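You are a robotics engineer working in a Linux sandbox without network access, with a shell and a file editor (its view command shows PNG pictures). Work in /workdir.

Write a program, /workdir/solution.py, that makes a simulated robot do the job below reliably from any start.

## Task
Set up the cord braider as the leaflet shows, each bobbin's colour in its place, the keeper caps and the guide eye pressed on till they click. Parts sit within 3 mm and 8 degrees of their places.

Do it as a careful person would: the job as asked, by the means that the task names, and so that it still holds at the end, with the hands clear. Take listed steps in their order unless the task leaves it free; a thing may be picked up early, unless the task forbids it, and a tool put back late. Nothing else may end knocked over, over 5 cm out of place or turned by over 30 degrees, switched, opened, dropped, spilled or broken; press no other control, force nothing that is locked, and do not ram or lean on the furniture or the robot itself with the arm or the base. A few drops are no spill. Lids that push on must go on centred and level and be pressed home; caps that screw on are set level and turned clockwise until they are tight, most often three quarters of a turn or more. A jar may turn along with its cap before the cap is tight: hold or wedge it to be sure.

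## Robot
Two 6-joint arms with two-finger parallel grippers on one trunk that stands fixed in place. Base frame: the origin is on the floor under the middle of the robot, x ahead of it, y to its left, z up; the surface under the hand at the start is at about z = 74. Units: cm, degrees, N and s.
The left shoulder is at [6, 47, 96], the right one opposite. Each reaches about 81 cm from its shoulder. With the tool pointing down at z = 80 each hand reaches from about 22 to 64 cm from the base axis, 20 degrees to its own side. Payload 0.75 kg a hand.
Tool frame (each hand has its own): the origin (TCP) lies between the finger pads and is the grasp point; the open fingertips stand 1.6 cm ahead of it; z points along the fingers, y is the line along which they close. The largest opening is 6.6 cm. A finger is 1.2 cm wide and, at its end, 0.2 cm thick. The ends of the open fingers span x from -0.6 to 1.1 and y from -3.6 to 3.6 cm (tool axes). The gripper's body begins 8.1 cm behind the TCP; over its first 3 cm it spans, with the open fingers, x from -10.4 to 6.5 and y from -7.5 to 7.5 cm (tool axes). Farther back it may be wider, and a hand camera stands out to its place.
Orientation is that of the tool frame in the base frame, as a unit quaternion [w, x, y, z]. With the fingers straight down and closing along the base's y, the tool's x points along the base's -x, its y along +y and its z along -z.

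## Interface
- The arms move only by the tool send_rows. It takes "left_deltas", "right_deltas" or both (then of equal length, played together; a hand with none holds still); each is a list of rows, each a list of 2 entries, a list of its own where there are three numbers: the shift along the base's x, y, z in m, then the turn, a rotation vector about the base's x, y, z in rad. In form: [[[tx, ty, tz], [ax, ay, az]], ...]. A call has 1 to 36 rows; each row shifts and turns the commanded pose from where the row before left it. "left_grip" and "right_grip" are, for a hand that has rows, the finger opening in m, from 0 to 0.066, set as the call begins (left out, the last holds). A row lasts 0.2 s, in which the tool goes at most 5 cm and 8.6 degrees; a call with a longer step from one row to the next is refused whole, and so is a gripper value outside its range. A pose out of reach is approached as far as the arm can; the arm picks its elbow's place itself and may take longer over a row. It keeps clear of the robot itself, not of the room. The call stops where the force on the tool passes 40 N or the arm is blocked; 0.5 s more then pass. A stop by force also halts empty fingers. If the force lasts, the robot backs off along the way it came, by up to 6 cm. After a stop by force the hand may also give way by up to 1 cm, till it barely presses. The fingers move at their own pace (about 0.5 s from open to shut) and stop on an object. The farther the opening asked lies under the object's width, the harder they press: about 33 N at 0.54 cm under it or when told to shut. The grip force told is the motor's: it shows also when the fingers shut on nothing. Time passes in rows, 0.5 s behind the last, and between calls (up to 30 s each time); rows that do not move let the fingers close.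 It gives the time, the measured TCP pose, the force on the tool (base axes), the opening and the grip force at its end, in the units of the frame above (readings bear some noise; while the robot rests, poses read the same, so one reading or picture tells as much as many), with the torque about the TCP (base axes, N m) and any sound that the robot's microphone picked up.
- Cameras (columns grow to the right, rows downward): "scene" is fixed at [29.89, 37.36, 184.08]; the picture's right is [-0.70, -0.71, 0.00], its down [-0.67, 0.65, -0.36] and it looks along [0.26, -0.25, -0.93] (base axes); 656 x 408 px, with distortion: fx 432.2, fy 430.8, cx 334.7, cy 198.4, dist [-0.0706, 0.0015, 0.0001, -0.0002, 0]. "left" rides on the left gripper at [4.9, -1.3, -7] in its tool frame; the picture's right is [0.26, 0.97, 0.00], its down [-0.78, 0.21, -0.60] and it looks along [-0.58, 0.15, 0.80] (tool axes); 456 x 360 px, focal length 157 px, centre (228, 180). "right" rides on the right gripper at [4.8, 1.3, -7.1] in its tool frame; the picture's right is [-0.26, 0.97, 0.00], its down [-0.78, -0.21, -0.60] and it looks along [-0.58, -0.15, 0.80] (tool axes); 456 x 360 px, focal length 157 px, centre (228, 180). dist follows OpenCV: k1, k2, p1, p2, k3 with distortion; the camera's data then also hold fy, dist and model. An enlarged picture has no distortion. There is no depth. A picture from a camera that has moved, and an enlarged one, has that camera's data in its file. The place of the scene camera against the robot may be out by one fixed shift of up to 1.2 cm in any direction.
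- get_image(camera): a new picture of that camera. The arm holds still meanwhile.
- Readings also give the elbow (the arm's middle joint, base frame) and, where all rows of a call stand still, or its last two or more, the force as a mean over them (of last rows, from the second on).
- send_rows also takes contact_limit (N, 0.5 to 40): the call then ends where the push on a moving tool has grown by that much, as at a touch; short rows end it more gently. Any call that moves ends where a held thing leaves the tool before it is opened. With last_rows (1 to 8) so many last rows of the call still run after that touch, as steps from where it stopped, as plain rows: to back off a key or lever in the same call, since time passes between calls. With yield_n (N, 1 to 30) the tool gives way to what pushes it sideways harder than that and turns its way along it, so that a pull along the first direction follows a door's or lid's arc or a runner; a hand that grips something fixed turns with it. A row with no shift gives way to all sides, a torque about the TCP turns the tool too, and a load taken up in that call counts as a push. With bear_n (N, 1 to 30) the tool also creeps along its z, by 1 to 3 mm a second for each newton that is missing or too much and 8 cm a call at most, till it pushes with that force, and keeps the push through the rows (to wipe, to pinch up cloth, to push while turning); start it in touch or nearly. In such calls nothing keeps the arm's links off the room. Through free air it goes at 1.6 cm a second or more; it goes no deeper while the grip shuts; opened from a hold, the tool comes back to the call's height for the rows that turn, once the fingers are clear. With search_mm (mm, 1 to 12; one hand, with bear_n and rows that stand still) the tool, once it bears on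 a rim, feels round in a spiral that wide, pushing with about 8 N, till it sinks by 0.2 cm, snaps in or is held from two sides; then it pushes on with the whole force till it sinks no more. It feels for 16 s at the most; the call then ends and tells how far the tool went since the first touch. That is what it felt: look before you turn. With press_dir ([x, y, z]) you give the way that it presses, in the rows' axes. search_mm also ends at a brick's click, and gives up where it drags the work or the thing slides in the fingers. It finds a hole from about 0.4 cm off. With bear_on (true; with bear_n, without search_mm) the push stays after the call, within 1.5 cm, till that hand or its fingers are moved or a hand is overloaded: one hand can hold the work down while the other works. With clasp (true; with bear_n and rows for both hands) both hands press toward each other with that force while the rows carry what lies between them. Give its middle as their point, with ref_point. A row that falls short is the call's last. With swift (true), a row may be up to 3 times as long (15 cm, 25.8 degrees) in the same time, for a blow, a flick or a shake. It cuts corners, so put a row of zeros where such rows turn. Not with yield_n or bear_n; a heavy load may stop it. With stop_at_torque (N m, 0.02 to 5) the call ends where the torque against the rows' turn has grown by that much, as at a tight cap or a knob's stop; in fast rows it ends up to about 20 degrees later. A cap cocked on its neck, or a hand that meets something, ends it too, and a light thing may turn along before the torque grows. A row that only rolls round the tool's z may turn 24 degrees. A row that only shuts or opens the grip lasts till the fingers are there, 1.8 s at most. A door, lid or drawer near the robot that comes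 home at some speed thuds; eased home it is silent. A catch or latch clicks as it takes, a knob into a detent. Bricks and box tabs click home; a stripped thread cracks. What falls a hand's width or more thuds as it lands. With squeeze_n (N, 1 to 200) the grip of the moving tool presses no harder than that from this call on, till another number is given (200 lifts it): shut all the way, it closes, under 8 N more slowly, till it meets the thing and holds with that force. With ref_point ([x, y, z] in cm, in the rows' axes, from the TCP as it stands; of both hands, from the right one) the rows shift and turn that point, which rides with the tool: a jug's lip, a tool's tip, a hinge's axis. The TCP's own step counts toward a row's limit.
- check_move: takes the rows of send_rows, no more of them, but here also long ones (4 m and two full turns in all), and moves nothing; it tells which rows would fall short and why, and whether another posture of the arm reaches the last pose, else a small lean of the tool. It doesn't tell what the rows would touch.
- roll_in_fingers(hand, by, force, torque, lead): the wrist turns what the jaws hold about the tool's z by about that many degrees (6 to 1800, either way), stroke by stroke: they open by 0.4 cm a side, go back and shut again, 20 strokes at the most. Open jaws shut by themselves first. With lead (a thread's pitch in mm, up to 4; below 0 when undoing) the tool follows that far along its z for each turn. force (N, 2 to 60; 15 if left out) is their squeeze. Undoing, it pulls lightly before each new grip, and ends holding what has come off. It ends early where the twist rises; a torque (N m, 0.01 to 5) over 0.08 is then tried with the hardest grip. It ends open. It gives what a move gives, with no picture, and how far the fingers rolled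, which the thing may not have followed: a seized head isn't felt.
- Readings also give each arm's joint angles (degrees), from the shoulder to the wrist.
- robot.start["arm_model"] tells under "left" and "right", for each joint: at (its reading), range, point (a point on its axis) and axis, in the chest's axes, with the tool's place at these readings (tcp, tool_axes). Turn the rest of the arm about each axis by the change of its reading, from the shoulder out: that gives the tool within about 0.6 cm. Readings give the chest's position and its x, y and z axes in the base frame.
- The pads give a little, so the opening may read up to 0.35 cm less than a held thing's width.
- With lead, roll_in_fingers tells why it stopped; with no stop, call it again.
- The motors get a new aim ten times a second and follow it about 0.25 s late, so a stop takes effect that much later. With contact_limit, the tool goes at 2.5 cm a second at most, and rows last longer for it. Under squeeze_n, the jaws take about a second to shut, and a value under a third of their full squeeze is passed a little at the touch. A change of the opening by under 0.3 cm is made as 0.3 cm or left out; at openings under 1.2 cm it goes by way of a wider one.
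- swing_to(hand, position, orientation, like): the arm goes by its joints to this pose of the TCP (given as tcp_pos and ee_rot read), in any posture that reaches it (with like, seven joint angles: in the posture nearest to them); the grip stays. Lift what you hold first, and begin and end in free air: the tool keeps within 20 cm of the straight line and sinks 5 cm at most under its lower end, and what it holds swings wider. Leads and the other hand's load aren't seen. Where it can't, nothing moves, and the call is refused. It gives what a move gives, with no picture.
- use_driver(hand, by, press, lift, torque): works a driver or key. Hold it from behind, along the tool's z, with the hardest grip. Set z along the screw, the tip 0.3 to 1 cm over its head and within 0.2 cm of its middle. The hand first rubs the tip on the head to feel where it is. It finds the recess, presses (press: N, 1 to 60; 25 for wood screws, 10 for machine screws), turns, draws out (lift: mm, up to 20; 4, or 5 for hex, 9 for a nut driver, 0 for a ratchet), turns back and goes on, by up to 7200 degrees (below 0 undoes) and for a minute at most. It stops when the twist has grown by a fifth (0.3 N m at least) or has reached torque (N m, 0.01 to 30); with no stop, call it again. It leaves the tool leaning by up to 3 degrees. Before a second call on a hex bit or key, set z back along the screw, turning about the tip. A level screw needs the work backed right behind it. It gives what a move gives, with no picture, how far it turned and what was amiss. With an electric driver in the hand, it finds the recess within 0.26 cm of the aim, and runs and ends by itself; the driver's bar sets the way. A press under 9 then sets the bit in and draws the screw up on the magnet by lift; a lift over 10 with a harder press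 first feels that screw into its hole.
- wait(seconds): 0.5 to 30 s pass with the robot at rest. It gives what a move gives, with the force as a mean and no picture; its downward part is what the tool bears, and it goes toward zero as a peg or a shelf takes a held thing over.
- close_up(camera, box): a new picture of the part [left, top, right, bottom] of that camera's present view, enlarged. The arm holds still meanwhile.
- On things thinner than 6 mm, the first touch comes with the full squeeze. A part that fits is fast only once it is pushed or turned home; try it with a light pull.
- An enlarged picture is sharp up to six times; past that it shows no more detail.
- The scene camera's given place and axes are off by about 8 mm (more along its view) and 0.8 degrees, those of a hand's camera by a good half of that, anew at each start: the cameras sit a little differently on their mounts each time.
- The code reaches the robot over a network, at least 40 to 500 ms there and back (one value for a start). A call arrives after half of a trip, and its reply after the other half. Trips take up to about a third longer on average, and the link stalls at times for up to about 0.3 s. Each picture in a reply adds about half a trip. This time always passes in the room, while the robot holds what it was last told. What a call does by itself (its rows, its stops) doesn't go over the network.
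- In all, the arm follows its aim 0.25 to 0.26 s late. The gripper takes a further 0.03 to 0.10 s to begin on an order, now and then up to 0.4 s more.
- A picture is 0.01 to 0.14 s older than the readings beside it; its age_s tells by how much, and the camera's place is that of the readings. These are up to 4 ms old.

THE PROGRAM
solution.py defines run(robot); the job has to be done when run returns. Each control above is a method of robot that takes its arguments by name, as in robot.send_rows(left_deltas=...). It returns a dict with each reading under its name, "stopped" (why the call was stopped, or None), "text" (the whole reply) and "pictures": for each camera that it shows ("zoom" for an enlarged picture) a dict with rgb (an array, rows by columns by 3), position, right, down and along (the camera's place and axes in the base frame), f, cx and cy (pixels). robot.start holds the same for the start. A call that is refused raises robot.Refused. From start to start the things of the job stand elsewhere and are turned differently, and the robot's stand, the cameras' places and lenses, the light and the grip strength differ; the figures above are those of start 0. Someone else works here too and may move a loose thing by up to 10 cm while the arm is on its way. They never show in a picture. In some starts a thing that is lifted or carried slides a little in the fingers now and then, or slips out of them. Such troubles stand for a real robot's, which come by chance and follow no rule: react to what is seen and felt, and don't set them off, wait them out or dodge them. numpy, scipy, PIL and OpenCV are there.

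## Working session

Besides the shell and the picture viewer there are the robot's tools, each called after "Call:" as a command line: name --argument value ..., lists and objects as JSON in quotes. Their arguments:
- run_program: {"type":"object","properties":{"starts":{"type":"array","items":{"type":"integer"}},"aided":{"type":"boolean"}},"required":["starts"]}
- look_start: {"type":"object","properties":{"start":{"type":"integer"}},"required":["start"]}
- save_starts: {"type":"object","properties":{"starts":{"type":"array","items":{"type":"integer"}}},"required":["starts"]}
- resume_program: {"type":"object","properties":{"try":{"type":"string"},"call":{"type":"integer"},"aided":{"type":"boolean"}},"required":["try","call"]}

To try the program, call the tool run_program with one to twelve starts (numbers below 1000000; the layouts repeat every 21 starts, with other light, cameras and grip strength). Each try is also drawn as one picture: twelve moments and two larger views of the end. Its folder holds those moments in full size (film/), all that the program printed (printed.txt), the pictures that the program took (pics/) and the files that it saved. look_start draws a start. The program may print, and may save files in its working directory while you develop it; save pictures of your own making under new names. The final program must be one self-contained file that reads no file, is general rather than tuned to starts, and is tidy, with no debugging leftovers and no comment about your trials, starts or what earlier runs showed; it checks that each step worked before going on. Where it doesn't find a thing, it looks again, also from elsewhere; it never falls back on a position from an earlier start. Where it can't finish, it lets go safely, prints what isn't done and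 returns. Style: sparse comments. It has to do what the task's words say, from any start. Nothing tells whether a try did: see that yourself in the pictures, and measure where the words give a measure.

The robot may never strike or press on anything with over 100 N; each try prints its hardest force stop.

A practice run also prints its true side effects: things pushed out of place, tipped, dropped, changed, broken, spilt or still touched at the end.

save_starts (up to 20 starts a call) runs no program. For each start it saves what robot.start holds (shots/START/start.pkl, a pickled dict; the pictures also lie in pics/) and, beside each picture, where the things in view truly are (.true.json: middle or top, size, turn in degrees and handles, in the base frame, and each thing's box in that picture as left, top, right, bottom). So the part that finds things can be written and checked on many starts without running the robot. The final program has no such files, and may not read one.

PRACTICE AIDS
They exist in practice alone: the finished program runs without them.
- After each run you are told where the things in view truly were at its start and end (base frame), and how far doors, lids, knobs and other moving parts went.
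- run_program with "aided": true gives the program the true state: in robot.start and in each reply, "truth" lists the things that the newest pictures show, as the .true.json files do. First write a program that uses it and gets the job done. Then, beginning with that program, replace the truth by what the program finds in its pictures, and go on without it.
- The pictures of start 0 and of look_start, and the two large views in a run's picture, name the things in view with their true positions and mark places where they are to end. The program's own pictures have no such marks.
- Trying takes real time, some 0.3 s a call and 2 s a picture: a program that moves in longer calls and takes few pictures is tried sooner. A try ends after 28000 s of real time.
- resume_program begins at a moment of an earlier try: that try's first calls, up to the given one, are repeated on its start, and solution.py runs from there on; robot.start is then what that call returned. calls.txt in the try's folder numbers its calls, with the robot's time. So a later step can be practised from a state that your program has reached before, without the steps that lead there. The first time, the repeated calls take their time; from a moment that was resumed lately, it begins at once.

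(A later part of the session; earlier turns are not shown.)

```bash
cd /workdir; cat src/c_parts.py src/g_find.py
```

```text
# ---------------------------------------------------------------- the kit and the hand

TABLE, DECK = 74.0, 78.6
HOLES = np.array([(4.4, 4.4), (4.4, -4.4), (-4.4, 4.4), (-4.4, -4.4)])
EYE_SEAT, OPEN = (0, 0, 12.9), 6.6


def base_shape():
    s = Shape(0.3).box((-8.2, -11, -1.8), (8.2, 11, 0))
    for at in ((4.4, 0), (-4.4, 0), (0, 4.4), (0, -4.4)):
        s.circle(2.97, 0, at, -1).circle(3.32, 0, at, 1).circle(0.435, 0.02, at, 1)
    for at in HOLES:
        s.circle(0.51, 0, at)
    for y in (9, -9):
        s.box((-1.09, y - 1.09, 0), (1.09, y + 1.09, 3.13)).circle(0.5, 3.13, (0, y))
    s.box((-0.49, -16.89, -0.5), (0.49, -15.91, 1.55))
    s.box((-8.8, -19.2, -4.6), (8.8, 11.2, -3.6), False).box((-7.6, -10.4, -3.4), (7.6, 10.4, -1.8), False)
    s.lathe([(2.3, -3.4), (2.3, -1.0)], (0, -16.4), False).lathe([(1.1, -1.0), (1.1, -0.5)], (0, -16.4), False)
    return s.box((-1.5, -15, -3.4), (1.5, -10, -2.0), False)


def carrier_shape():
    s = Shape(0.12).lathe([(0.3, 0), (0.45, 0.2), (0.45, 1.6)]).lathe([(1.7, 1.6), (1.7, 1.9)])
    return s.lathe([(1.0, 1.9), (1.0, 3.2)]).lathe([(0.4, 3.2), (0.4, 9.2), (0.28, 9.5)])


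def bobbin_shape():
    s = Shape(0.15).lathe([(1.9, 0), (1.9, 0.3)]).lathe([(1.76, 0.3), (1.76, 4.9)], edges=False)
    s.cones.append(((0, 0), 1.76, 0.3, 1.76, 4.9))
    s.lathe([(1.9, 4.9), (1.9, 5.2)])
    for r, z in itertools.product((1.67, 0.76), (0, 5.2)):
        s.circle(r, z)
    return s


def arch_shape():
    s = Shape(0.25).box((-10.2, -1.4, 12.5), (10.2, 1.4, 13.7)).circle(0.79, 13.7)
    for x in (9, -9):
        s.lathe([(0.35, 0), (0.5, 0.2), (0.5, 12.5)], (x, 0))
    return s


def crank_shape():
    s = Shape(0.12).box((-1.2, -1.2, 0), (1.2, 1.2, 2.0)).box((1.2, -0.65, 1.3), (5.6, 0.65, 2.0))
    s.loop([(0.55, 0.55, 2), (0.55, -0.55, 2), (-0.55, -0.55, 2), (-0.55, 0.55, 2)])
    knob = [(0.55, 2.0), (0.96, 2.93), (0.93, 4.8), (0.78, 5.0)]
    s.cones += [((4.85, 0), *p, *q) for p, q in zip(knob, knob[1:])]
    return s.lathe(knob, (4.85, 0), False).circle(0.85, 4.95, (4.85, 0))


def cap_shape():
    return Shape(0.08).lathe([(0.95, 0), (0.95, 1.17), (0.71, 1.49)]).circle(0.47, 0)


def eye_shape():
    s = Shape(0.08).lathe([(0.55, 0), (0.66, 0.2), (0.66, 0.8)]).lathe([(1.18, 0.8), (1.18, 1.68), (1.12, 1.8)])
    return s.circle(0.485, 1.8)


BASE = base_shape()
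STAND = Shape().box((-20, -70, TABLE), (17.6, 70, 83.4), False)
LEAFLET = Shape().box((-0.3, -21.5, 0), (0.5, 21.5, 30), False)
ARCH_BLOCK = (-11.2, -2.5, -0.6), (11.2, 2.5, 3.4)
CRANK_BLOCK = (-6.45, -2.8, -2), (9.05, 2.8, 0)

# Finger points are (x, distance outward from the pad, z) in the tool's axes.
FINGER_TIP = np.array([(0.8, 0, 1.6), (-0.12, 0, 1.6), (0.8, 0.29, 1.6), (-0.12, 0.29, 1.6), (-2.8, 0.78, -5.7),
                       (-2.7, 3.0, -5.7), (1.85, 2.5, -3.4), (1.8, 0.55, -3.6), (2.1, 0.8, -5.8)])
FINGER_ROOT = np.array([(1.8, 0.6, -3.6), (1.85, 2.5, -3.4), (2.2, 3.3, -4.1), (1.9, 4.6, -5.1), (2.2, 0.8, -5.8),
                        (2.1, 4.8, -5.9), (-2.8, 0.8, -5.7), (-2.8, 4.2, -5.7), (-2.8, 0.8, -8.2), (2.2, 0.8, -8.2),
                        (2.1, 4.2, -8.2), (-2.8, 4.2, -8.2)])
HAND_BLOCKS = [((-2.8, -7.3, -11.6), (1.6, 7.3, -8.1)), ((-10.4, -2.3, -14.5), (-2.8, 2.3, -9.6)),
               ((-3.6, -3.6, -23), (3.2, 3.6, -11.6))]
HAND_CAMERA = [(x, y, z) for x, z in ((1.6, -8.1), (4.3, -7.5), (5.6, -6.6), (6.6, -7.9), (5.3, -9), (1.6, -9.5))
               for y in (-2.2, 2.2)]


@functools.cache
def fingers(gap):
    s = Shape(0.1)
    for side in (1, -1):
        def place(p):
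            return (np.asarray(p, float) + [0, gap / 2, 0]) * [1, side, 1]
        s.solid(place(FINGER_TIP)).solid(place(FINGER_ROOT))
        s.line(place((0.8, 0, 1.6)), place((-0.12, 0, 1.6))).line(place((-0.18, 0.02, 1.43)), place((-2.2, 0.6, -4)))
        s.line(place((0.85, 0.39, 1.37)), place((1.75, 2.29, -3)))
    return s


def hand_shape():
    s = Shape().box((-2.8, -7.5, -8.1), (2.2, 7.5, -3), False).box((-2, -5.5, -3), (1.8, 5.5, 1.6), False)
    for lo, hi in HAND_BLOCKS + [(np.min(HAND_CAMERA, 0), np.max(HAND_CAMERA, 0))]:
        s.box(lo, hi, False)
    return s


HAND_SHAPE, LIMB = hand_shape(), Shape().lathe([(4.5, -3), (4.5, 33)], edges=False)
FINGER_POINTS = np.vstack([FINGER_TIP[:4], skin_points(FINGER_TIP, 0.9), skin_points(FINGER_ROOT, 1.5)])
BODY_POINTS = np.vstack([skin_points(HAND_CAMERA, 1.0)] + [skin_points(box_corners(*b), spacing)
                                                           for b, spacing in zip(HAND_BLOCKS, (1.6, 1.6, 3.0))])
HAND_POINTS = np.vstack([FINGER_POINTS, FINGER_POINTS * [1, -1, 1], BODY_POINTS])
JAW_SIDES = np.repeat([0.5, -0.5, 0], [len(FINGER_POINTS), len(FINGER_POINTS), len(BODY_POINTS)])

# Tints: red over green, green over blue, and brightness, as logarithms relative to the table top.
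BROWN, WOOD, RED, BLUE, GOLD, ORANGE, GREEN, WHITE, GREY, DARK = 1 << np.arange(10)
METAL = WHITE | GREY | DARK
TINTS = np.array([(BROWN, 0.02, 0, 0), (BROWN, 0.04, 0.02, -0.6), (WOOD, 0.04, 0.13, 0.25), (WOOD, 0.07, 0.17, -0.3),
                  (RED, 0.55, -0.16, 0), (RED, 1.3, -0.15, -0.3), (BLUE, -0.3, -0.75, 0.1), (BLUE, -0.5, -1, 0),
                  (GOLD, 0.07, 0.55, 0.4), (GOLD, 0.11, 1, -0.1), (ORANGE, 0.43, 0.5, 0.2), (ORANGE, 0.52, 0.9, -0.1),
                  (ORANGE, 0.3, 0.25, 0.4), (GREEN, -0.6, 0, -0.2), (WHITE, -0.17, -0.2, 0.8),
                  (GREY, -0.17, -0.21, 0.2), (DARK, -0.18, -0.24, -0.65)])
PAD = np.array([0.3, 0, 1.0])
ALL_ROUND, DOWNWARD, SIDEWAYS, ANY_WAY = range(0, 360, 10), range(-72, 73, 4), range(-100, 101, 4), range(-180, 180, 4)


class Kind:
    """A kind of thing: the tints of its solids, how it can lie, the turns that leave it alike, and its grips.

    A grip is (lowest point of the fingertips, width, opening, cost, azimuths, leans, cants of the jaws), in degrees.
    The carrying grips do not serve to fit the part.
    """

    def __init__(self, name, shape, paints, rests=((0, 0, 0),), turns=(0,), grips=(), carrying=()):
        self.name, self.shape = name, shape
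        self.turns, self.turned = np.array([turn(a * DEG * EZ) for a in turns]), len(turns) > 2
        self.points = np.vstack([skin_points(c, 1.0) for c in shape.corners])
        self.size = norm(np.ptp(self.points, axis=0))
        self.rests = [self.resting(turn(np.multiply(r, DEG))) for r in rests]
        areas = [ConvexHull(c).area for c in shape.corners]
        spots = [0.15 * c.mean(0) + 0.85 * skin_points(c, np.sqrt(area / 30)) for c, area in zip(shape.corners, areas)]
        counts = [len(s) for s in spots]
        self.spots, self.paints = np.vstack(spots), np.repeat(paints, counts)
        self.weights = np.repeat(np.divide(areas, counts), counts) / sum(areas)
        self.loose = bool(grips)
        if grips:
            rows = [(*point, width, opening, cost + (angles[2] / 14) ** 2, 33 * (some is carrying), *np.radians(angles))
                    for some in (grips, carrying) for point, width, opening, cost, *ranges in some
                    for angles in itertools.product(*ranges)]
            x, y, z, self.width, self.opening, self.cost, self.fitting_cost, azimuth, lean, cant = np.array(rows).T
            axes = Rotation.from_rotvec(np.outer(cant, EX)).as_matrix() @ hand_axes(azimuth, lean)
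            z = z + 0.6 * np.maximum(np.cos(lean), 0) + 0.7 * np.abs(np.sin(lean))
            self.grasps = pose(np.c_[x, y, z], axes) @ pose(-PAD)

    def resting(self, T):
        """The pose, turned like T, in which the thing just touches the level z = 0."""
        return pose(-(self.points @ T[2, :3]).min() * EZ, T)

    def leanings(self):
        """Poses about 28 degrees apart, in which the thing would need another one to lean on."""
        tilts = [(tilt, way) for tilt in np.arange(20, 170, 28) * DEG
                 for way in ([0] if self.turned else np.linspace(0, 2 * np.pi, int(13 * np.sin(tilt) + 1), False))]
        return [self.resting(turn(tilt * rot(way * EZ)[:, 1])) for tilt, way in tilts]


def tipped(*angles):
    return [(0, a, 0) for a in angles]


def round_grips(width, *rows):
    """The grips of a turned part, from rows of height, opening, cost and leans."""
    return [((0, 0, z), width, opening, cost, [0], leans, [0]) for z, opening, cost, leans in rows]


CARRIER = Kind("carrier", carrier_shape(), [METAL, DARK, DARK, METAL], tipped(0, 49, 100), ALL_ROUND,
               round_grips(0.8, (4.0, 5.4, 0, SIDEWAYS), (5.6, 5.4, 3, SIDEWAYS), (7.4, 5.4, 7, SIDEWAYS)))
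BOBBINS = {name: Kind(name + " bobbin", bobbin_shape(), [tint | WHITE, tint, tint | WHITE], tipped(0, 90), ALL_ROUND,
                      round_grips(3.8, (2.4, OPEN, 0, SIDEWAYS), (3.3, OPEN, 3, DOWNWARD), (4.1, OPEN, 6, DOWNWARD)))
           for name, tint in (("blue", BLUE), ("red", RED), ("gold", GOLD))}
CAP = Kind("keeper cap", cap_shape(), [ORANGE], tipped(0, 90, 180), ALL_ROUND,
           round_grips(1.9, (0.36, 4.6, 0, ANY_WAY), (0.36, 2.8, 3, ANY_WAY)))
EYE = Kind("guide eye", eye_shape(), [WHITE | GREY] * 2, tipped(0, 52, 90, 180), ALL_ROUND,
           round_grips(2.36, (1.0, 5.0, 1, ANY_WAY), (1.0, 3.2, 4, ANY_WAY)),
           round_grips(2.36, (0.5, 5.0, 0, DOWNWARD), (0.5, 3.2, 3, DOWNWARD)))
# The arch's bar is taken flat by its sides, or else across its diagonal, where the squeeze does not twist it.
ARCH = Kind("guide arch", arch_shape(), [METAL] * 3, [(86, 0, 0), (180, 0, 0)], (0, 180),
            [((x, 0, z), 2.95, 6.0, 0.2 * x * x + cost, [0], DOWNWARD, cants) for x in range(-6, 7, 2)
             for z, cost, cants in ((11.7, 0, [0]), (12.0, 3, (-28, -23, 23, 28)))])
CRANK = Kind("crank", crank_shape(), [DARK | GREY, DARK | GREY, RED], [(0, 16, 0), (90, 0, 0), (-90, 0, 0)], (0,),
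             [((0, 0, 0.4), 2.45, 5.2, 0, (0, 180), SIDEWAYS, [0])],
             [((4.85, 0, 2.7), 1.9, 5.2, 3, ALL_ROUND, SIDEWAYS, [0])])
ARCH_HOLDER = Kind("arch holder", Shape().box(*ARCH_BLOCK), [WOOD])
CRANK_HOLDER = Kind("crank holder", Shape().box(*CRANK_BLOCK).box((-0.5, -0.5, 0), (0.5, 0.5, 1.6), False), [WOOD] * 2)
CARRIER_HOLDER = Kind("carrier holder", Shape().box((-6.6, -6.2, 0), (6.6, 6.2, 2.2)), [WOOD])
# What to look for, in this order: the kind, the tint to start from, and what it consists of (kind, how deep it sits).
SOUGHT = [(Kind("arch in its holder", arch_shape().box(*ARCH_BLOCK), [METAL] * 3 + [WOOD]), WOOD,
           {ARCH: 3.4, ARCH_HOLDER: 0}),
          (Kind("crank on its holder", crank_shape().box(*CRANK_BLOCK), [DARK | GREY, DARK | GREY, RED, WOOD]), WOOD,
           {CRANK: 1.6, CRANK_HOLDER: 0})]
SOUGHT += [(kind, tint, {kind: 0}) for kind, tint in (
    (CARRIER_HOLDER, WOOD), (ARCH_HOLDER, WOOD), (CRANK_HOLDER, WOOD), (BOBBINS["blue"], BLUE), (BOBBINS["gold"], GOLD),
    (BOBBINS["red"], RED), (CAP, ORANGE), (CRANK, RED), (ARCH, GREY | WHITE), (CARRIER, DARK), (EYE, WHITE),
    (CRANK, DARK), (EYE, GREY))]
COUNTS = {kind: 1 for kind, _, _ in SOUGHT[2:]} | {CARRIER: 4, CAP: 4, BOBBINS["red"]: 2}


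class Thing:
    """Something on the table. sunk is how far it has to rise to come free."""

    def __init__(self, shape, T, kind=None, sunk=0.0):
        self.shape, self.T, self.kind, self.sunk = shape, T, kind, sunk
        self.loose = kind is not None and kind.loose

    def box(self):
        return apply(self.T, self.shape.bounds())

    def distance(self, X):
        return self.shape.distance(apply(inv(self.T), X))

    def spots(self):
        return apply(self.T, self.kind.spots)

    def upright(self):
        return self.T[2, 2] > 0.95

    def snaps(self):
        return self.kind in (CAP, EYE) and self.sunk > 0


def part(kind, T, sunk=0.0):
    return Thing(kind.shape, T, kind, sunk)


# ---------------------------------------------------------------- finding things

TABLE_TOP = (15, 82, -70, 70)


def level_grid(x0, x1, y0, y1, z, step):
    x, y = np.meshgrid(np.arange(x0, x1, step), np.arange(y0, y1, step), indexing="ij")
    return np.stack([x, y, np.full_like(x, z)], -1)


def placed(things):
    return [(t.shape, t.T) for t in things]


def occluders(view, thing, things):
    line = np.linspace(view.T[:3, 3], thing.T[:3, 3], 60)
    size = norm(thing.box() - thing.T[:3, 3]).max()
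    return placed(t for t in things if t is not thing and t.distance(line).min() < size + 1)


def likeness(view, thing, things):
    """The shares of the thing's visible spots that have its own tints and the table's, and the visible share."""
    seen = view.tints(view.project(thing.spots()[None]))[0]
    weights = thing.kind.weights * view.shows(thing.spots(), occluders(view, thing, things)) * (seen > 0)
    total = max(weights.sum(), 1e-6)
    return weights @ (seen & thing.kind.paints > 0) / total, weights @ (seen == BROWN) / total, total


def overflow(view, thing, things):
    """The share of a rim round the thing's picture that has the thing's tints with nothing else to explain them."""
    width = int(0.3 * view.scale(thing.T)) + 1
    rim = view.cover(placed([thing]), 2 * width) > view.cover(placed([thing] + things), width)
    if not rim.any():
        return 0.0
    return np.mean(view.tints(np.argwhere(rim)[None, ::3, ::-1]) & np.bitwise_or.reduce(thing.kind.paints) > 0)


def seeds(view, tint, things, region, cell=0.2):
    """Yields the pixels at the hearts of patches of the tint that none of the things explains, the widest first."""
    u = view.project(level_grid(*region, TABLE, cell))
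    mask = (view.tints(u) & tint > 0).astype(np.uint8)
    if tint & GREY:
        mask[sample(view.cover(placed(things[:1]), 4), u) > 0] = 0
    mask = cv2.morphologyEx(mask, cv2.MORPH_CLOSE, cv2.getStructuringElement(cv2.MORPH_ELLIPSE, (7, 7)))
    rank = np.pad(1 - 0.4 * sample(view.cover(placed(things[:1]), 4), u[4:-4, 4:-4]).astype(np.float32), 4)
    for _ in range(12):
        mask[sample(view.cover(placed(things[1:]), 3), u) > 0] = 0
        width = cv2.distanceTransform(mask, cv2.DIST_L2, 5) * cell
        width *= (width > 0.55) * (width < (8 if tint == WOOD else 3.6)) * (width >= cv2.dilate(width, np.ones((7, 7))))
        heart = np.unravel_index(np.argmax(width * rank), mask.shape)
        if width[heart] * rank[heart] == 0:
            return
        cv2.circle(rank, (int(heart[1]), int(heart[0])), int((1.5 * width[heart] + 1) / cell), 0, -1)
        yield u[heart]


def supports(view, u, things):
    """The heights of the table and of the flat tops on which something that shows at pixel u may lie."""
    levels = {TABLE}
    for thing in things:
        for centre, half, _ in [] if thing.loose else thing.shape.bodies:
            top = apply(thing.T, centre + half[2] * EZ)[2]
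            if half[:2].min() > 2 and abs(thing.distance(view.on_level(u, top + 0.9) - 0.9 * EZ)) < 0.3:
                levels.add(top)
    return levels


def candidates(view, kind, tint, u, rest):
    """For each heading, how well the kind's tints can agree with the picture near pixel u, and in which pose."""
    yaws = [0] if kind.turned and abs(rest[2, 2]) > 0.99 else np.arange(0, 2 * np.pi, min(1.2 / kind.size, 0.3))
    for T in [turn(yaw * EZ) @ rest for yaw in yaws]:
        spots = apply(T, kind.spots)
        anchors = spots[kind.paints & tint > 0]
        anchors = np.vstack([anchors[::2], (anchors[1::2] + anchors.mean(0)) / 2, anchors.mean(0)])
        shifts = view.on_level(u, anchors[:, 2:]) - anchors
        seen = view.tints(view.project(spots + shifts[:, None]))
        score = np.where(seen & kind.paints, 1, 0.35 * (seen != BROWN)) @ kind.weights
        yield score.max(), pose(shifts[score.argmax()]) @ T


def evidence(view, thing, fit, things):
    """How strongly the view speaks for the thing at the fitted pose; above 1 it is believed."""
    thing.T = fit.T
    own, _, visible = likeness(view, thing, things)
    spill = overflow(view, thing, things)
    apart = min(t.distance(thing.spots()).min() for t in things) > -0.35 or thing.sunk
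    LOGS.append((thing.kind.name, fit.T, fit.share, fit.count, own, visible, apart, spill))  #D
    plausible = apart and visible > 0.5 and own > 0.5 and spill < 0.3
    return (fit.share - 0.5) * np.sqrt(fit.count) * (own - spill) * (1.25 if thing.upright() else 1) if plausible else 0


def identify(view, kind, tint, u, things, leaning):
    """The evidence for a thing of the kind round pixel u, and the pose in which it best explains what shows."""
    levels = supports(view, u, things) if kind.loose else [TABLE]
    groups = [sorted(candidates(view, kind, tint, u, raised(rest, level)), key=lambda c: -c[0])[:14]
              for rest in (kind.leanings() if leaning else kind.rests) for level in levels]
    groups = sorted(groups, key=lambda group: -group[0][0])[:20]
    least, found = max(0.5, groups[0][0][0] - 0.2), [(0, None)]
    sigma = spread([1, 1, 0.3, 10, 10, 10] if leaning else [1, 1, 0.1, 1, 1, 8])
    for guesses in filter(None, ([T for score, T in group if score > least] for group in groups)):
        thing = part(kind, guesses[0])
        reach = int((1.2 + 0.05 * kind.size) * view.scale(thing.T))
        near = view.crop(np.vstack([part(kind, T).box() for T in guesses]), 2 * reach + 12)
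        fit = locate(kind.shape, guesses, near, sigma, reach, occluders(view, thing, things), min(len(guesses) + 1, 4))
        found.append((evidence(near, thing, fit, things) * (0.7 if leaning else 1), fit.T))
    return max(found, key=lambda f: f[0])


def missing(things):
    return [kind for kind, count in COUNTS.items() if sum(t.kind is kind for t in things) < count]


def find_missing(view, things, places=(), strays=(), region=TABLE_TOP):
    """Adds what the view shows of the missing things, at the given places or in the region. things[0] is the base.

    Finds that stand out from their background are taken first. The kinds among the strays may lie at any tilt.
    """
    for place in places:
        if place.kind in missing(things):
            thing, reach = copy.copy(place), int(0.4 * view.scale(place.T)) + 3
            near = view.crop(place.box(), 2 * reach + 12)
            sigma = spread([0.2, 0.2, 0.4, 1, 1, 1])
            fit = locate(place.shape, place.T, near, sigma, reach, occluders(view, place, things))
            if fit.share > 0.65 and evidence(near, thing, fit, things) > 1.5:
                things.append(copy.copy(place))
    for (kind, tint, pieces), most in itertools.product(SOUGHT, (0.12, 1)):
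        rest = [t for t in things if len(pieces) == 1 or t.kind not in pieces]
        hearts = seeds(view, tint, rest, region)
        while next(iter(pieces)) in missing(things) and (u := next(hearts, None)) is not None:
            ways = [identify(view, kind, tint, u, rest, leaning) for leaning in {False, kind in strays}]
            worth, T = max(ways, key=lambda way: way[0])
            if worth > 0.9 and overflow(view, part(kind, T), []) <= most:
                found = [part(piece, T, sunk) for piece, sunk in pieces.items()]
                if len(found) == 1 or likeness(view, found[0], rest)[0] > 0.4:
                    rest += found
                    things[:] = rest


def find_leaflet(view, base):
    """The leaflet, by the line on which the large white sheet behind the base meets the table."""
    cells = level_grid(base[0, 3] + 11, 92, -60, 70, TABLE, 0.4)
    white = (view.tints(view.project(cells)) & (WHITE | GREY) > 0).astype(np.uint8)
    count, labels, stats, _ = cv2.connectedComponentsWithStats(cv2.morphologyEx(white, cv2.MORPH_OPEN, np.ones((3, 3))))
    if count < 2:
        return []
    sheet = labels == 1 + stats[1:, cv2.CC_STAT_AREA].argmax()
    front = cells[sheet.argmax(0), np.arange(sheet.shape[1])][sheet.any(0)]
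    lines = [(turn(a * DEG * EZ), front @ rot(a * DEG * EZ)) for a in np.arange(-20, 21, 0.5)]
    strips = ((T, X[np.abs(X[:, 0] - x) < 0.5]) for T, X in lines for x in X[::8, 0])
    T, edge = max(strips, key=lambda strip: len(strip[1]))
    return [Thing(LEAFLET, T @ pose((edge.min(0) + edge.max(0)) / 2, rot(25 * DEG * EY)))] if len(edge) > 50 else []


def base_patch(view):
    """The point of the table at which the base's green and grey show most."""
    X = level_grid(20, 80, -50, 50, TABLE + 2, 1.0)
    seen = view.tints(view.project(X))
    green, grey = (cv2.GaussianBlur(np.float32(seen & tint > 0), (0, 0), 7) for tint in (GREEN, GREY | DARK))
    return X.reshape(-1, 3)[np.argmax(green * (grey + 0.05))]


def base_guesses(view, patch, step=0.25):
    """The poses of the base, near the patch, at which its four dark rings show best."""
    X = level_grid(*(patch[:2, None] + [-26, 26]).ravel(), DECK, step)
    u = view.project(X)
    tone = sample(view.tone.mean(-1), u)
    dark = np.clip(cv2.GaussianBlur(tone, (0, 0), 2.5) - tone, 0, 0.12) * (sample(view.cover([], 0), u) == 0)
    r = norm(np.mgrid[-16:17, -16:17].T) * step
    ring = np.exp(-((r - 3.15) / 0.25) ** 2) - 0.5 * np.exp(-((r - 3.15) / 0.5) ** 2)
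    rings = cv2.filter2D(dark, -1, ring.astype(np.float32))
    yaws = np.arange(-45, 45, 3) * DEG
    spokes = np.round([[rot((a + k * np.pi / 2) * EZ)[:2, 0] * 4.4 / step for k in range(4)] for a in yaws]).astype(int)
    scores = np.array([sum(np.roll(rings, tuple(s), (0, 1)) for s in four) for four in spokes])
    for _ in range(4):
        k, i, j = np.unravel_index(scores.argmax(), scores.shape)
        scores[:, norm(X - X[i, j]) < 2] = -np.inf
        yield pose(X[i, j], rot(yaws[k] * EZ))
```

```bash
cd /workdir; cat src/a_geom.py src/b_kin.py src/b_shape.py src/d_view.py
```

```text
"""Sets up the cord braider. Lengths are in cm and angles in radians unless named otherwise."""
import collections
import contextlib
import copy
import functools
import itertools
import re

import cv2
import numpy as np
from scipy.optimize import linear_sum_assignment
from scipy.sparse.csgraph import dijkstra
from scipy.spatial import ConvexHull
from scipy.spatial.transform import Rotation

DEG = np.pi / 180
EX, EY, EZ = np.eye(3)
SCALE = np.r_[1, 1, 1, DEG, DEG, DEG]


# ---------------------------------------------------------------- geometry

def rot(v):
    return cv2.Rodrigues(np.asarray(v, float))[0]


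def rotvec(R):
    return Rotation.from_matrix(R[:3, :3]).as_rotvec()


def norm(v):
    return np.linalg.norm(v, axis=-1)


def unit(v):
    return v / np.maximum(norm(v), 1e-9)[..., None]


def pose(t=(0, 0, 0), R=np.eye(3)):
    T = np.zeros(np.broadcast_shapes(np.shape(t)[:-1], R.shape[:-2]) + (4, 4))
    T[..., :3, :3], T[..., :3, 3], T[..., 3, 3] = R[..., :3, :3], t, 1
    return T


def raised(T, height):
    return pose((0, 0, height)) @ T


def turn(v):
    return pose(R=rot(v))


def inv(T):
    return np.linalg.inv(T)


def apply(T, X):
    if T.ndim > 2:
        return X @ np.swapaxes(T[:, :3, :3], 1, 2) + T[:, None, :3, 3]
    return np.asarray(X, float) @ T[:3, :3].T + T[:3, 3]


def nudged(T, d):
    """T shifted by d[:3] and turned about its own origin by d[3:], both in world axes."""
    return pose(T[:3, 3] + d[:3], rot(d[3:]) @ T[:3, :3])


def offset(T, T0):
    return np.r_[T[:3, 3] - T0[:3, 3], rotvec(T[:3, :3] @ T0[:3, :3].T)]


def swing(a, b):
    """The least rotation that takes direction a to direction b."""
    c = np.cross(a, b)
    if norm(c) < 1e-9:
        c = 1e-8 * np.cross(a, EX if abs(a[0]) < 0.9 else EY)
    return rot(unit(c) * np.arctan2(norm(c), np.dot(a, b)))


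def heading(v):
    return np.arctan2(v[1], v[0])


def angle(a, b):
    return np.arccos(np.clip((a * b).sum(-1), -1, 1))


def lever(r):
    """Takes a small motion about one point to the same motion about a point r away."""
    A = np.eye(6)
    A[:3, 3:] = np.cross(np.eye(3), r).T
    return A


def spread(sigma, pivot=np.eye(4), T=None):
    """The covariance of the pose T, for errors of these sizes (cm and degrees) along and about the pivot's axes."""
    A = np.kron(np.eye(2), pivot[:3, :3]) * (sigma * SCALE)
    if T is not None:
        A = lever((T - pivot)[:3, 3]) @ A
    return A @ A.T


# ---------------------------------------------------------------- arm kinematics

UPPER, CRANK_ANGLE, FORE, HAND = np.hypot(5.955, 30), np.arctan2(5.955, 30), 30.0, 19.98


def euler_zy(a, b):
    ca, sa, cb, sb = np.cos(a), np.sin(a), np.cos(b), np.sin(b)
    return np.stack([ca * cb, -sa, ca * sb, sa * cb, ca, sa * sb, -sb, 0 * sa, cb], -1).reshape(*np.shape(a), 3, 3)


def elbow(shoulder, q):
    return shoulder + euler_zy(q[..., 0], q[..., 1]) @ [5.955, 0, 30]


def forward(shoulder, q):
    a, b, c, d, e, f = np.moveaxis(q, -1, 0)
    fore = euler_zy(a, b + c)
    R = fore @ euler_zy(d, e) @ euler_zy(f, 0 * f)
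    return pose(elbow(shoulder, q) + FORE * fore[..., 2] + HAND * R[..., 2], R)


def jacobian(q):
    T = forward(np.zeros(3), q + np.vstack([np.zeros(6), 1e-5 * np.eye(6)]))
    return np.array([offset(moved, T[0]) for moved in T[1:]]).T / 1e-5


def inverse(shoulder, T):
    """Joint angles, with the wrist bent downward, for a stack of tool poses; NaN where out of reach."""
    d = T[..., :3, 3] - HAND * T[..., :3, 2] - shoulder
    c = ((d * d).sum(-1) - UPPER ** 2 - FORE ** 2) / (2 * UPPER * FORE)
    bend = np.arccos(np.where(np.abs(c) < 1, c, np.nan))
    waist = np.arctan2(d[..., 1], d[..., 0])
    lift = np.arctan2(norm(d[..., :2]), d[..., 2]) - np.arctan2(FORE * np.sin(bend), UPPER + FORE * np.cos(bend))
    W = np.swapaxes(euler_zy(waist, lift + bend), -1, -2) @ T[..., :3, :3]
    return np.stack([waist, lift - CRANK_ANGLE, bend + CRANK_ANGLE, np.arctan2(W[..., 1, 2], W[..., 0, 2]),
                     np.arccos(np.clip(W[..., 2, 2], -1, 1)), np.arctan2(W[..., 2, 1], -W[..., 2, 0])], -1)


def hand_axes(azimuth, lean):
    """Tool axes with the jaws level and the fingers leaning from straight down toward the azimuth."""
    return euler_zy(*np.broadcast_arrays(azimuth, np.pi - lean))


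# ---------------------------------------------------------------- shapes

def box_corners(lo, hi):
    return np.array(list(itertools.product(*zip(lo, hi))), float)


def skin_points(corners, spacing):
    """Points on the surface of the convex hull of the corners, about spacing apart."""
    corners = np.asarray(corners, float)
    points = [corners]
    for face in corners[ConvexHull(corners).simplices]:
        n = int(np.ceil(norm(face - face[[1, 2, 0]]).max() / spacing * 2))
        points.append(np.array([(i, j, n - i - j) for i in range(n + 1) for j in range(n + 1 - i)]) @ face / n)
    points = np.vstack(points)
    return points[np.sort(np.unique(np.floor(points / spacing), axis=0, return_index=True)[1])]


class Shape:
    """A rigid thing: convex solids, and the edges by which a camera knows it."""

    def __init__(self, spacing=0.2):
        self.spacing = spacing
        self.hulls, self.corners, self.cones, self.bodies = [], [], [], []
        self.fixed = np.zeros((0, 7))

    def line(self, a, b, sign=0):
        self.fixed = np.vstack([self.fixed, self._samples(a, b, sign)])
        return self

    def _samples(self, a, b, sign=0):
        a, b = np.asarray(a, float), np.asarray(b, float)
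        n = max(1, int(norm(b - a) / self.spacing))
        s = (np.arange(n)[:, None] + 0.5) / n
        return np.c_[a + s * (b - a), np.tile(np.r_[unit(b - a), sign], (n, 1))]

    def loop(self, points):
        for a, b in zip(points, np.roll(points, -1, axis=0)):
            self.line(a, b)
        return self

    def circle(self, r, z, at=(0, 0), sign=0):
        n = max(10, int(2 * np.pi * r / self.spacing))
        a = np.arange(n) * 2 * np.pi / n
        c, s, o = np.cos(a), np.sin(a), np.ones(n)
        self.fixed = np.vstack([self.fixed, np.c_[at[0] + r * c, at[1] + r * s, z * o, -s, c, 0 * o, sign * o]])
        return self

    def solid(self, points):
        points = np.asarray(points, float)
        self.hulls.append(np.unique(ConvexHull(points).equations.round(5), axis=0))
        self.corners.append(points)
        return self

    def box(self, lo, hi, edges=True):
        points = box_corners(lo, hi)
        if edges:
            for a, b in itertools.combinations(points, 2):
                if np.count_nonzero(a != b) == 1:
                    self.line(a, b)
        self.bodies.append((points.mean(0), np.ptp(points, axis=0) / 2, False))
        return self.solid(points)

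    def lathe(self, profile, at=(0, 0), edges=True):
        """A convex turned piece; profile lists (radius, z) from the bottom up."""
        if edges:
            for r, z in profile:
                self.circle(r, z, at)
            self.cones += [(at, *p, *q) for p, q in zip(profile, profile[1:])]
        r, z = np.array(profile, float).T
        self.bodies.append((np.r_[at, (z[0] + z[-1]) / 2], np.r_[r.max(), r.max(), np.ptp(z) / 2], True))
        a = np.arange(20) * np.pi / 10
        return self.solid([(at[0] + r * np.cos(b), at[1] + r * np.sin(b), z) for r, z in profile for b in a])

    def bounds(self):
        points = np.vstack(self.corners)
        return box_corners(points.min(0), points.max(0))

    def hides(self, eye, X, skin=0.02):
        """Which of the points X lie behind this shape, shrunk by skin, as seen from eye."""
        hidden = np.zeros(len(X), bool)
        for planes in self.hulls:
            start = X @ planes[:, :3].T + planes[:, 3] + skin
            slope = (eye - X) @ planes[:, :3].T
            s = -start / np.where(np.abs(slope) < 1e-9, 1e-9, slope)
            enter = np.where(slope < 0, s, 0).max(1, initial=0)
            hidden |= enter < np.where(slope >= 0, s, 1).min(1, initial=1)
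        return hidden

    def edges(self, eye):
        """Rows of point, tangent and contrast sign for the edges that show from eye."""
        rows = [self.fixed]
        for at, r0, z0, r1, z1 in self.cones:
            d = eye[:2] - at
            c = (r0 + (r1 - r0) * (eye[2] - z0) / (z1 - z0)) / max(norm(d), 1e-6)
            if abs(c) < 1:
                for a in heading(d) + np.array([1, -1]) * np.arccos(c):
                    u = np.array([np.cos(a), np.sin(a)])
                    rows.append(self._samples(np.r_[at + r0 * u, z0], np.r_[at + r1 * u, z1]))
        rows = np.vstack(rows)
        return rows[~self.hides(eye, rows[:, :3])]

    def distance(self, X):
        best = np.full(X.shape[:-1], np.inf)
        for centre, half, round_ in self.bodies:
            d = np.abs(X - centre)
            d = np.stack([norm(d[..., :2]), d[..., 2]], -1) - half[1:] if round_ else d - half
            best = np.minimum(best, norm(np.maximum(d, 0)) + np.minimum(d.max(-1), 0))
        return best


# ---------------------------------------------------------------- pictures

class View:
    """A picture with its camera pose T; blockers are (shape, pose in the camera frame) pairs."""

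    def __init__(self, picture, T=None, blockers=()):
        self.rgb = np.asarray(picture["rgb"], np.float32)
        self.f = np.array([picture["f"], picture.get("fy", picture["f"])])
        self.centre = np.array([picture["cx"], picture["cy"]]) - 0.5
        self.k = picture["dist"][:2] if "dist" in picture else (0, 0)
        self.size = np.array(self.rgb.shape[1::-1])
        self.T = camera_pose(picture) if T is None else T
        self.blockers = list(blockers)
        c = np.log(self.rgb[::4, ::4].reshape(-1, 3) + 3)
        brown = np.all((c[:, :2] - c[:, 1:] > 0.08) & (c[:, :2] - c[:, 1:] < 0.42), axis=1)
        self.table = np.median(c[brown] if brown.any() else c, axis=0)
        self.tone = cv2.GaussianBlur(self.rgb, (0, 0), 0.7)
        self.tone += 0.6 * np.median(self.rgb[::2, ::2]) + 10
        np.log(self.tone, out=self.tone)

    def local(self, X):
        return (np.asarray(X, float) - self.T[:3, 3]) @ self.T[:3, :3]

    def project(self, X):
        C = self.local(X)
        n = C[..., :2] / np.maximum(C[..., 2:], 0.3)
        r2 = np.minimum((n * n).sum(-1, keepdims=True), 2.0)
        return n * (1 + self.k[0] * r2 + self.k[1] * r2 * r2) * self.f + self.centre

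    def ray(self, u):
        n = m = (np.asarray(u, float) - self.centre) / self.f
        for _ in range(6):
            r2 = (n * n).sum(-1, keepdims=True)
            n = m / (1 + self.k[0] * r2 + self.k[1] * r2 * r2)
        return unit(np.concatenate([n, np.ones_like(n[..., :1])], -1) @ self.T[:3, :3].T)

    def on_level(self, u, z):
        d = self.ray(u)
        return self.T[:3, 3] + d * (z - self.T[2, 3]) / np.minimum(d[..., 2:], -1e-3)

    def scale(self, T):
        """Pixels to the centimetre at the origin of T."""
        return self.f[0] / max(self.local(T[:3, 3])[2], 0.5 * norm(self.local(T[:3, 3])))

    def inside(self, u, margin=2):
        return np.all((u >= margin) & (u <= self.size - 1 - margin), axis=-1)

    def shows(self, X, others=()):
        C = self.local(X)
        seen = self.inside(self.project(X)) & (C[:, 2] > 1)
        skin = 2.5 / self.f[0]
        for shape, T in self.blockers + [(s, inv(self.T) @ P) for s, P in others]:
            back = inv(T)
            seen[seen] = ~shape.hides(back[:3, 3], apply(back, C[seen]), -skin * norm(T[:3, 3]))
        return seen

    def crop(self, X, margin):
        u, part_view = self.project(X), copy.copy(self)
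        lo = np.clip(u.min(0) - margin, 0, self.size - 8).astype(int)
        hi = np.clip(u.max(0) + margin, lo + 8, self.size).astype(int)
        part_view.rgb, part_view.tone = (image[lo[1]:hi[1], lo[0]:hi[0]] for image in (self.rgb, self.tone))
        part_view.centre, part_view.size = self.centre - lo, hi - lo
        return part_view

    def cover(self, items, grow):
        """A mask of what the blockers and the (shape, pose) items cover, widened by grow pixels."""
        mask = np.zeros(self.size[::-1], np.uint8)
        for shape, T in [(shape, self.T @ P) for shape, P in self.blockers] + items:
            for corners in shape.corners:
                if self.local(apply(T, corners))[:, 2].max() > 1:
                    cv2.fillConvexPoly(mask, cv2.convexHull(self.project(apply(T, corners)).astype(np.int32)), 1)
        return cv2.dilate(mask, np.ones((2 * grow + 1,) * 2, np.uint8))

    def tints(self, u):
        """The tint at each of a two-dimensional array of pixels; none outside the picture."""
        rgb, known = sample(self.rgb, u), TINTS[:, 1:] * [1, 1, 0.25]
        c = (np.log(rgb + 3) - self.table) @ [[1, 0, 1 / 12], [-1, 1, 1 / 12], [0, -1, 1 / 12]]
        nearest = (c @ known.T - 0.5 * norm(known) ** 2).argmax(-1)
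        return TINTS[nearest, 0].astype(int) * (self.inside(u) & rgb.any(-1))

    def outline(self, shape, T, others=()):
        """World points, pixels, picture normals and contrast signs of the visible edges."""
        rows = shape.edges(apply(inv(T), self.T[:3, 3]))
        rows = rows[self.shows(apply(T, rows[:, :3]), others)]
        X = apply(T, rows[:, :3])
        u = self.project(X)
        t = unit(self.project(X + 0.01 * rows[:, 3:6] @ T[:3, :3].T) - u)
        return X, u, np.c_[-t[:, 1], t[:, 0]], rows[:, 6]

    def steps(self, u, n, sign, reach):
        """Offsets and strengths of the colour steps along each normal."""
        s = np.arange(-reach - 2, reach + 3)
        line = u[:, None] + s[None, :, None] * n[:, None]
        side = 1.5 * np.c_[-n[:, 1], n[:, 0]][:, None]
        a, b, c = (sample(self.tone, line + k * side) for k in (-1, 0, 1))
        mean = (a + b + c) / 3
        g = (mean[:, 2:] - mean[:, :-2]) / 2
        m = norm(g) * (g.sum(-1) * sign[:, None] >= 0)
        lo, mid, hi = m[:, :-2], m[:, 1:-1], m[:, 2:]
        peak = (mid > lo) & (mid >= hi) & (mid > 0.012) & (norm(a - c)[:, 2:-2] / 3 < 0.6 * mid + 0.005)
        shift = np.clip(0.5 * (hi - lo) / np.maximum(2 * mid - lo - hi, 1e-6), -0.5, 0.5)
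        return s[2:-2] + shift, peak * mid ** 2 / (mid ** 2 + 0.04 ** 2)


def camera_pose(picture):
    axes = np.array([picture["right"], picture["down"], picture["along"]], float).T
    return pose(picture["position"], rot(rotvec(axes)))


def sample(image, u):
    u = np.asarray(u, np.float32)
    return cv2.remap(image, u[..., 0], u[..., 1], cv2.INTER_LINEAR, borderMode=cv2.BORDER_REPLICATE)


class Fit:
    """A fitted pose, the share of its visible edges that were found, their count, and how firmly they hold it."""

    def __init__(self, T, share=0.0, count=0, info=np.zeros((6, 6)), pull=np.zeros(6)):
        self.T, self.share, self.count, self.info, self.pull = T, share, count, info, pull


def edge_terms(shape, T, view, reach, others=()):
    X, u, n, sign = view.outline(shape, T, others)
    if len(X) == 0:
        return np.zeros((0, 6)), np.zeros((0, 2 * reach + 1)), np.zeros((0, 2 * reach + 1))
    G = np.stack([((view.project(X + 0.01 * e) - u) * n).sum(1) * 100 for e in np.eye(3)], 1)
    return (np.c_[G, np.cross(X - T[:3, 3], G)], *view.steps(u, n, sign, reach))


def refine(shape, T, views, sigma, reach=6, others=(), prior=None):
    """Pulls the shape's edges onto those in the views; sigma is the covariance about the prior."""
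    prior = T if prior is None else prior
    stiff = np.linalg.inv(sigma)
    for span in (reach, max(3, reach // 2), 3):
        J, where, strength = map(np.vstack, zip(*[edge_terms(shape, T, v, span, others) for v in views]))
        if len(J) < 8:
            return Fit(T)
        d, pull = np.zeros(6), offset(prior, T)
        for width in np.geomspace(span / 2, 0.6, 6):
            w = strength * np.exp(-0.5 * ((where - (J @ d)[:, None]) / width) ** 2)
            w /= w.sum(1, keepdims=True) + 0.25
            info = J.T @ (J * w.sum(1)[:, None])
            d = np.linalg.solve(info + stiff, J.T @ (w * where).sum(1) + stiff @ pull)
        T = nudged(T, d)
    found = (strength * (np.abs(where - (J @ d)[:, None]) < 1.3)).max(1)
    return Fit(T, float(np.minimum(found / 0.35, 1).mean()), len(J), info, stiff @ offset(T, prior))


def slide(shape, T, view, reach, others=(), keep=3):
    """The best places for the shape when slid across the picture by up to reach pixels: (score, its point, pixel)."""
    X, u, n, sign = view.outline(shape, T, others)
    if len(X) < 8:
        return []
    pick = np.linspace(0, len(X) - 1, min(len(X), 160)).astype(int)
    u, n, sign = u[pick], n[pick], sign[pick]
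    step = max(1.5, reach / 22)
    tone = cv2.GaussianBlur(view.tone, (0, 0), 0.6 * step)
    gx, gy = (cv2.Sobel(tone, cv2.CV_32F, *o, scale=step / 8) for o in ((1, 0), (0, 1)))
    s = np.arange(-round(reach / step), round(reach / step) + 1) * step
    shifts = np.stack(np.meshgrid(s, s), -1).reshape(-1, 2)
    at = u[:, None] + shifts
    ax, ay = sample(gx, at), sample(gy, at)
    nx, ny = n.astype(np.float32).T[:, :, None, None]
    across, along = ax * nx + ay * ny, ay * nx - ax * ny
    m = np.maximum(norm(across) - 1.5 * norm(along), 0) * (across.sum(-1) * sign[:, None] >= 0) * view.inside(at)
    score = (m / (m + 0.05)).mean(0).reshape(len(s), len(s)).astype(np.float32)
    peaks = np.flatnonzero(score >= cv2.dilate(score, np.ones((5, 5))))
    peaks = peaks[np.argsort(-score.flat[peaks])[:keep]]
    return [(score.flat[i], apply(inv(T), X.mean(0)), view.project(X.mean(0)) + shifts[i]) for i in peaks]


def locate(shape, guesses, view, sigma, reach, others=(), tries=3):
    """Finds the shape within reach pixels of where one of the guessed poses puts it."""
    guesses = np.reshape(guesses, (-1, 4, 4))
    found = [(*s, T) for T in guesses for s in slide(shape, T, view, reach, others)]
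    fits = [Fit(guesses[0])]
    for _, point, pixel, T in sorted(found, key=lambda s: -s[0])[:tries]:
        for _ in range(2):
            X = apply(T, point)
            G = (view.project(X + 0.01 * np.eye(3)) - view.project(X)).T * 100 @ lever(X - T[:3, 3])[:3]
            T = nudged(T, sigma @ G.T @ np.linalg.solve(G @ sigma @ G.T + np.eye(2), pixel - view.project(X)))
        fits.append(refine(shape, T, [view], sigma, int(np.clip(reach / 4, 4, 10)), others))
    return max(fits, key=lambda f: f.share * min(f.count, 60))
```

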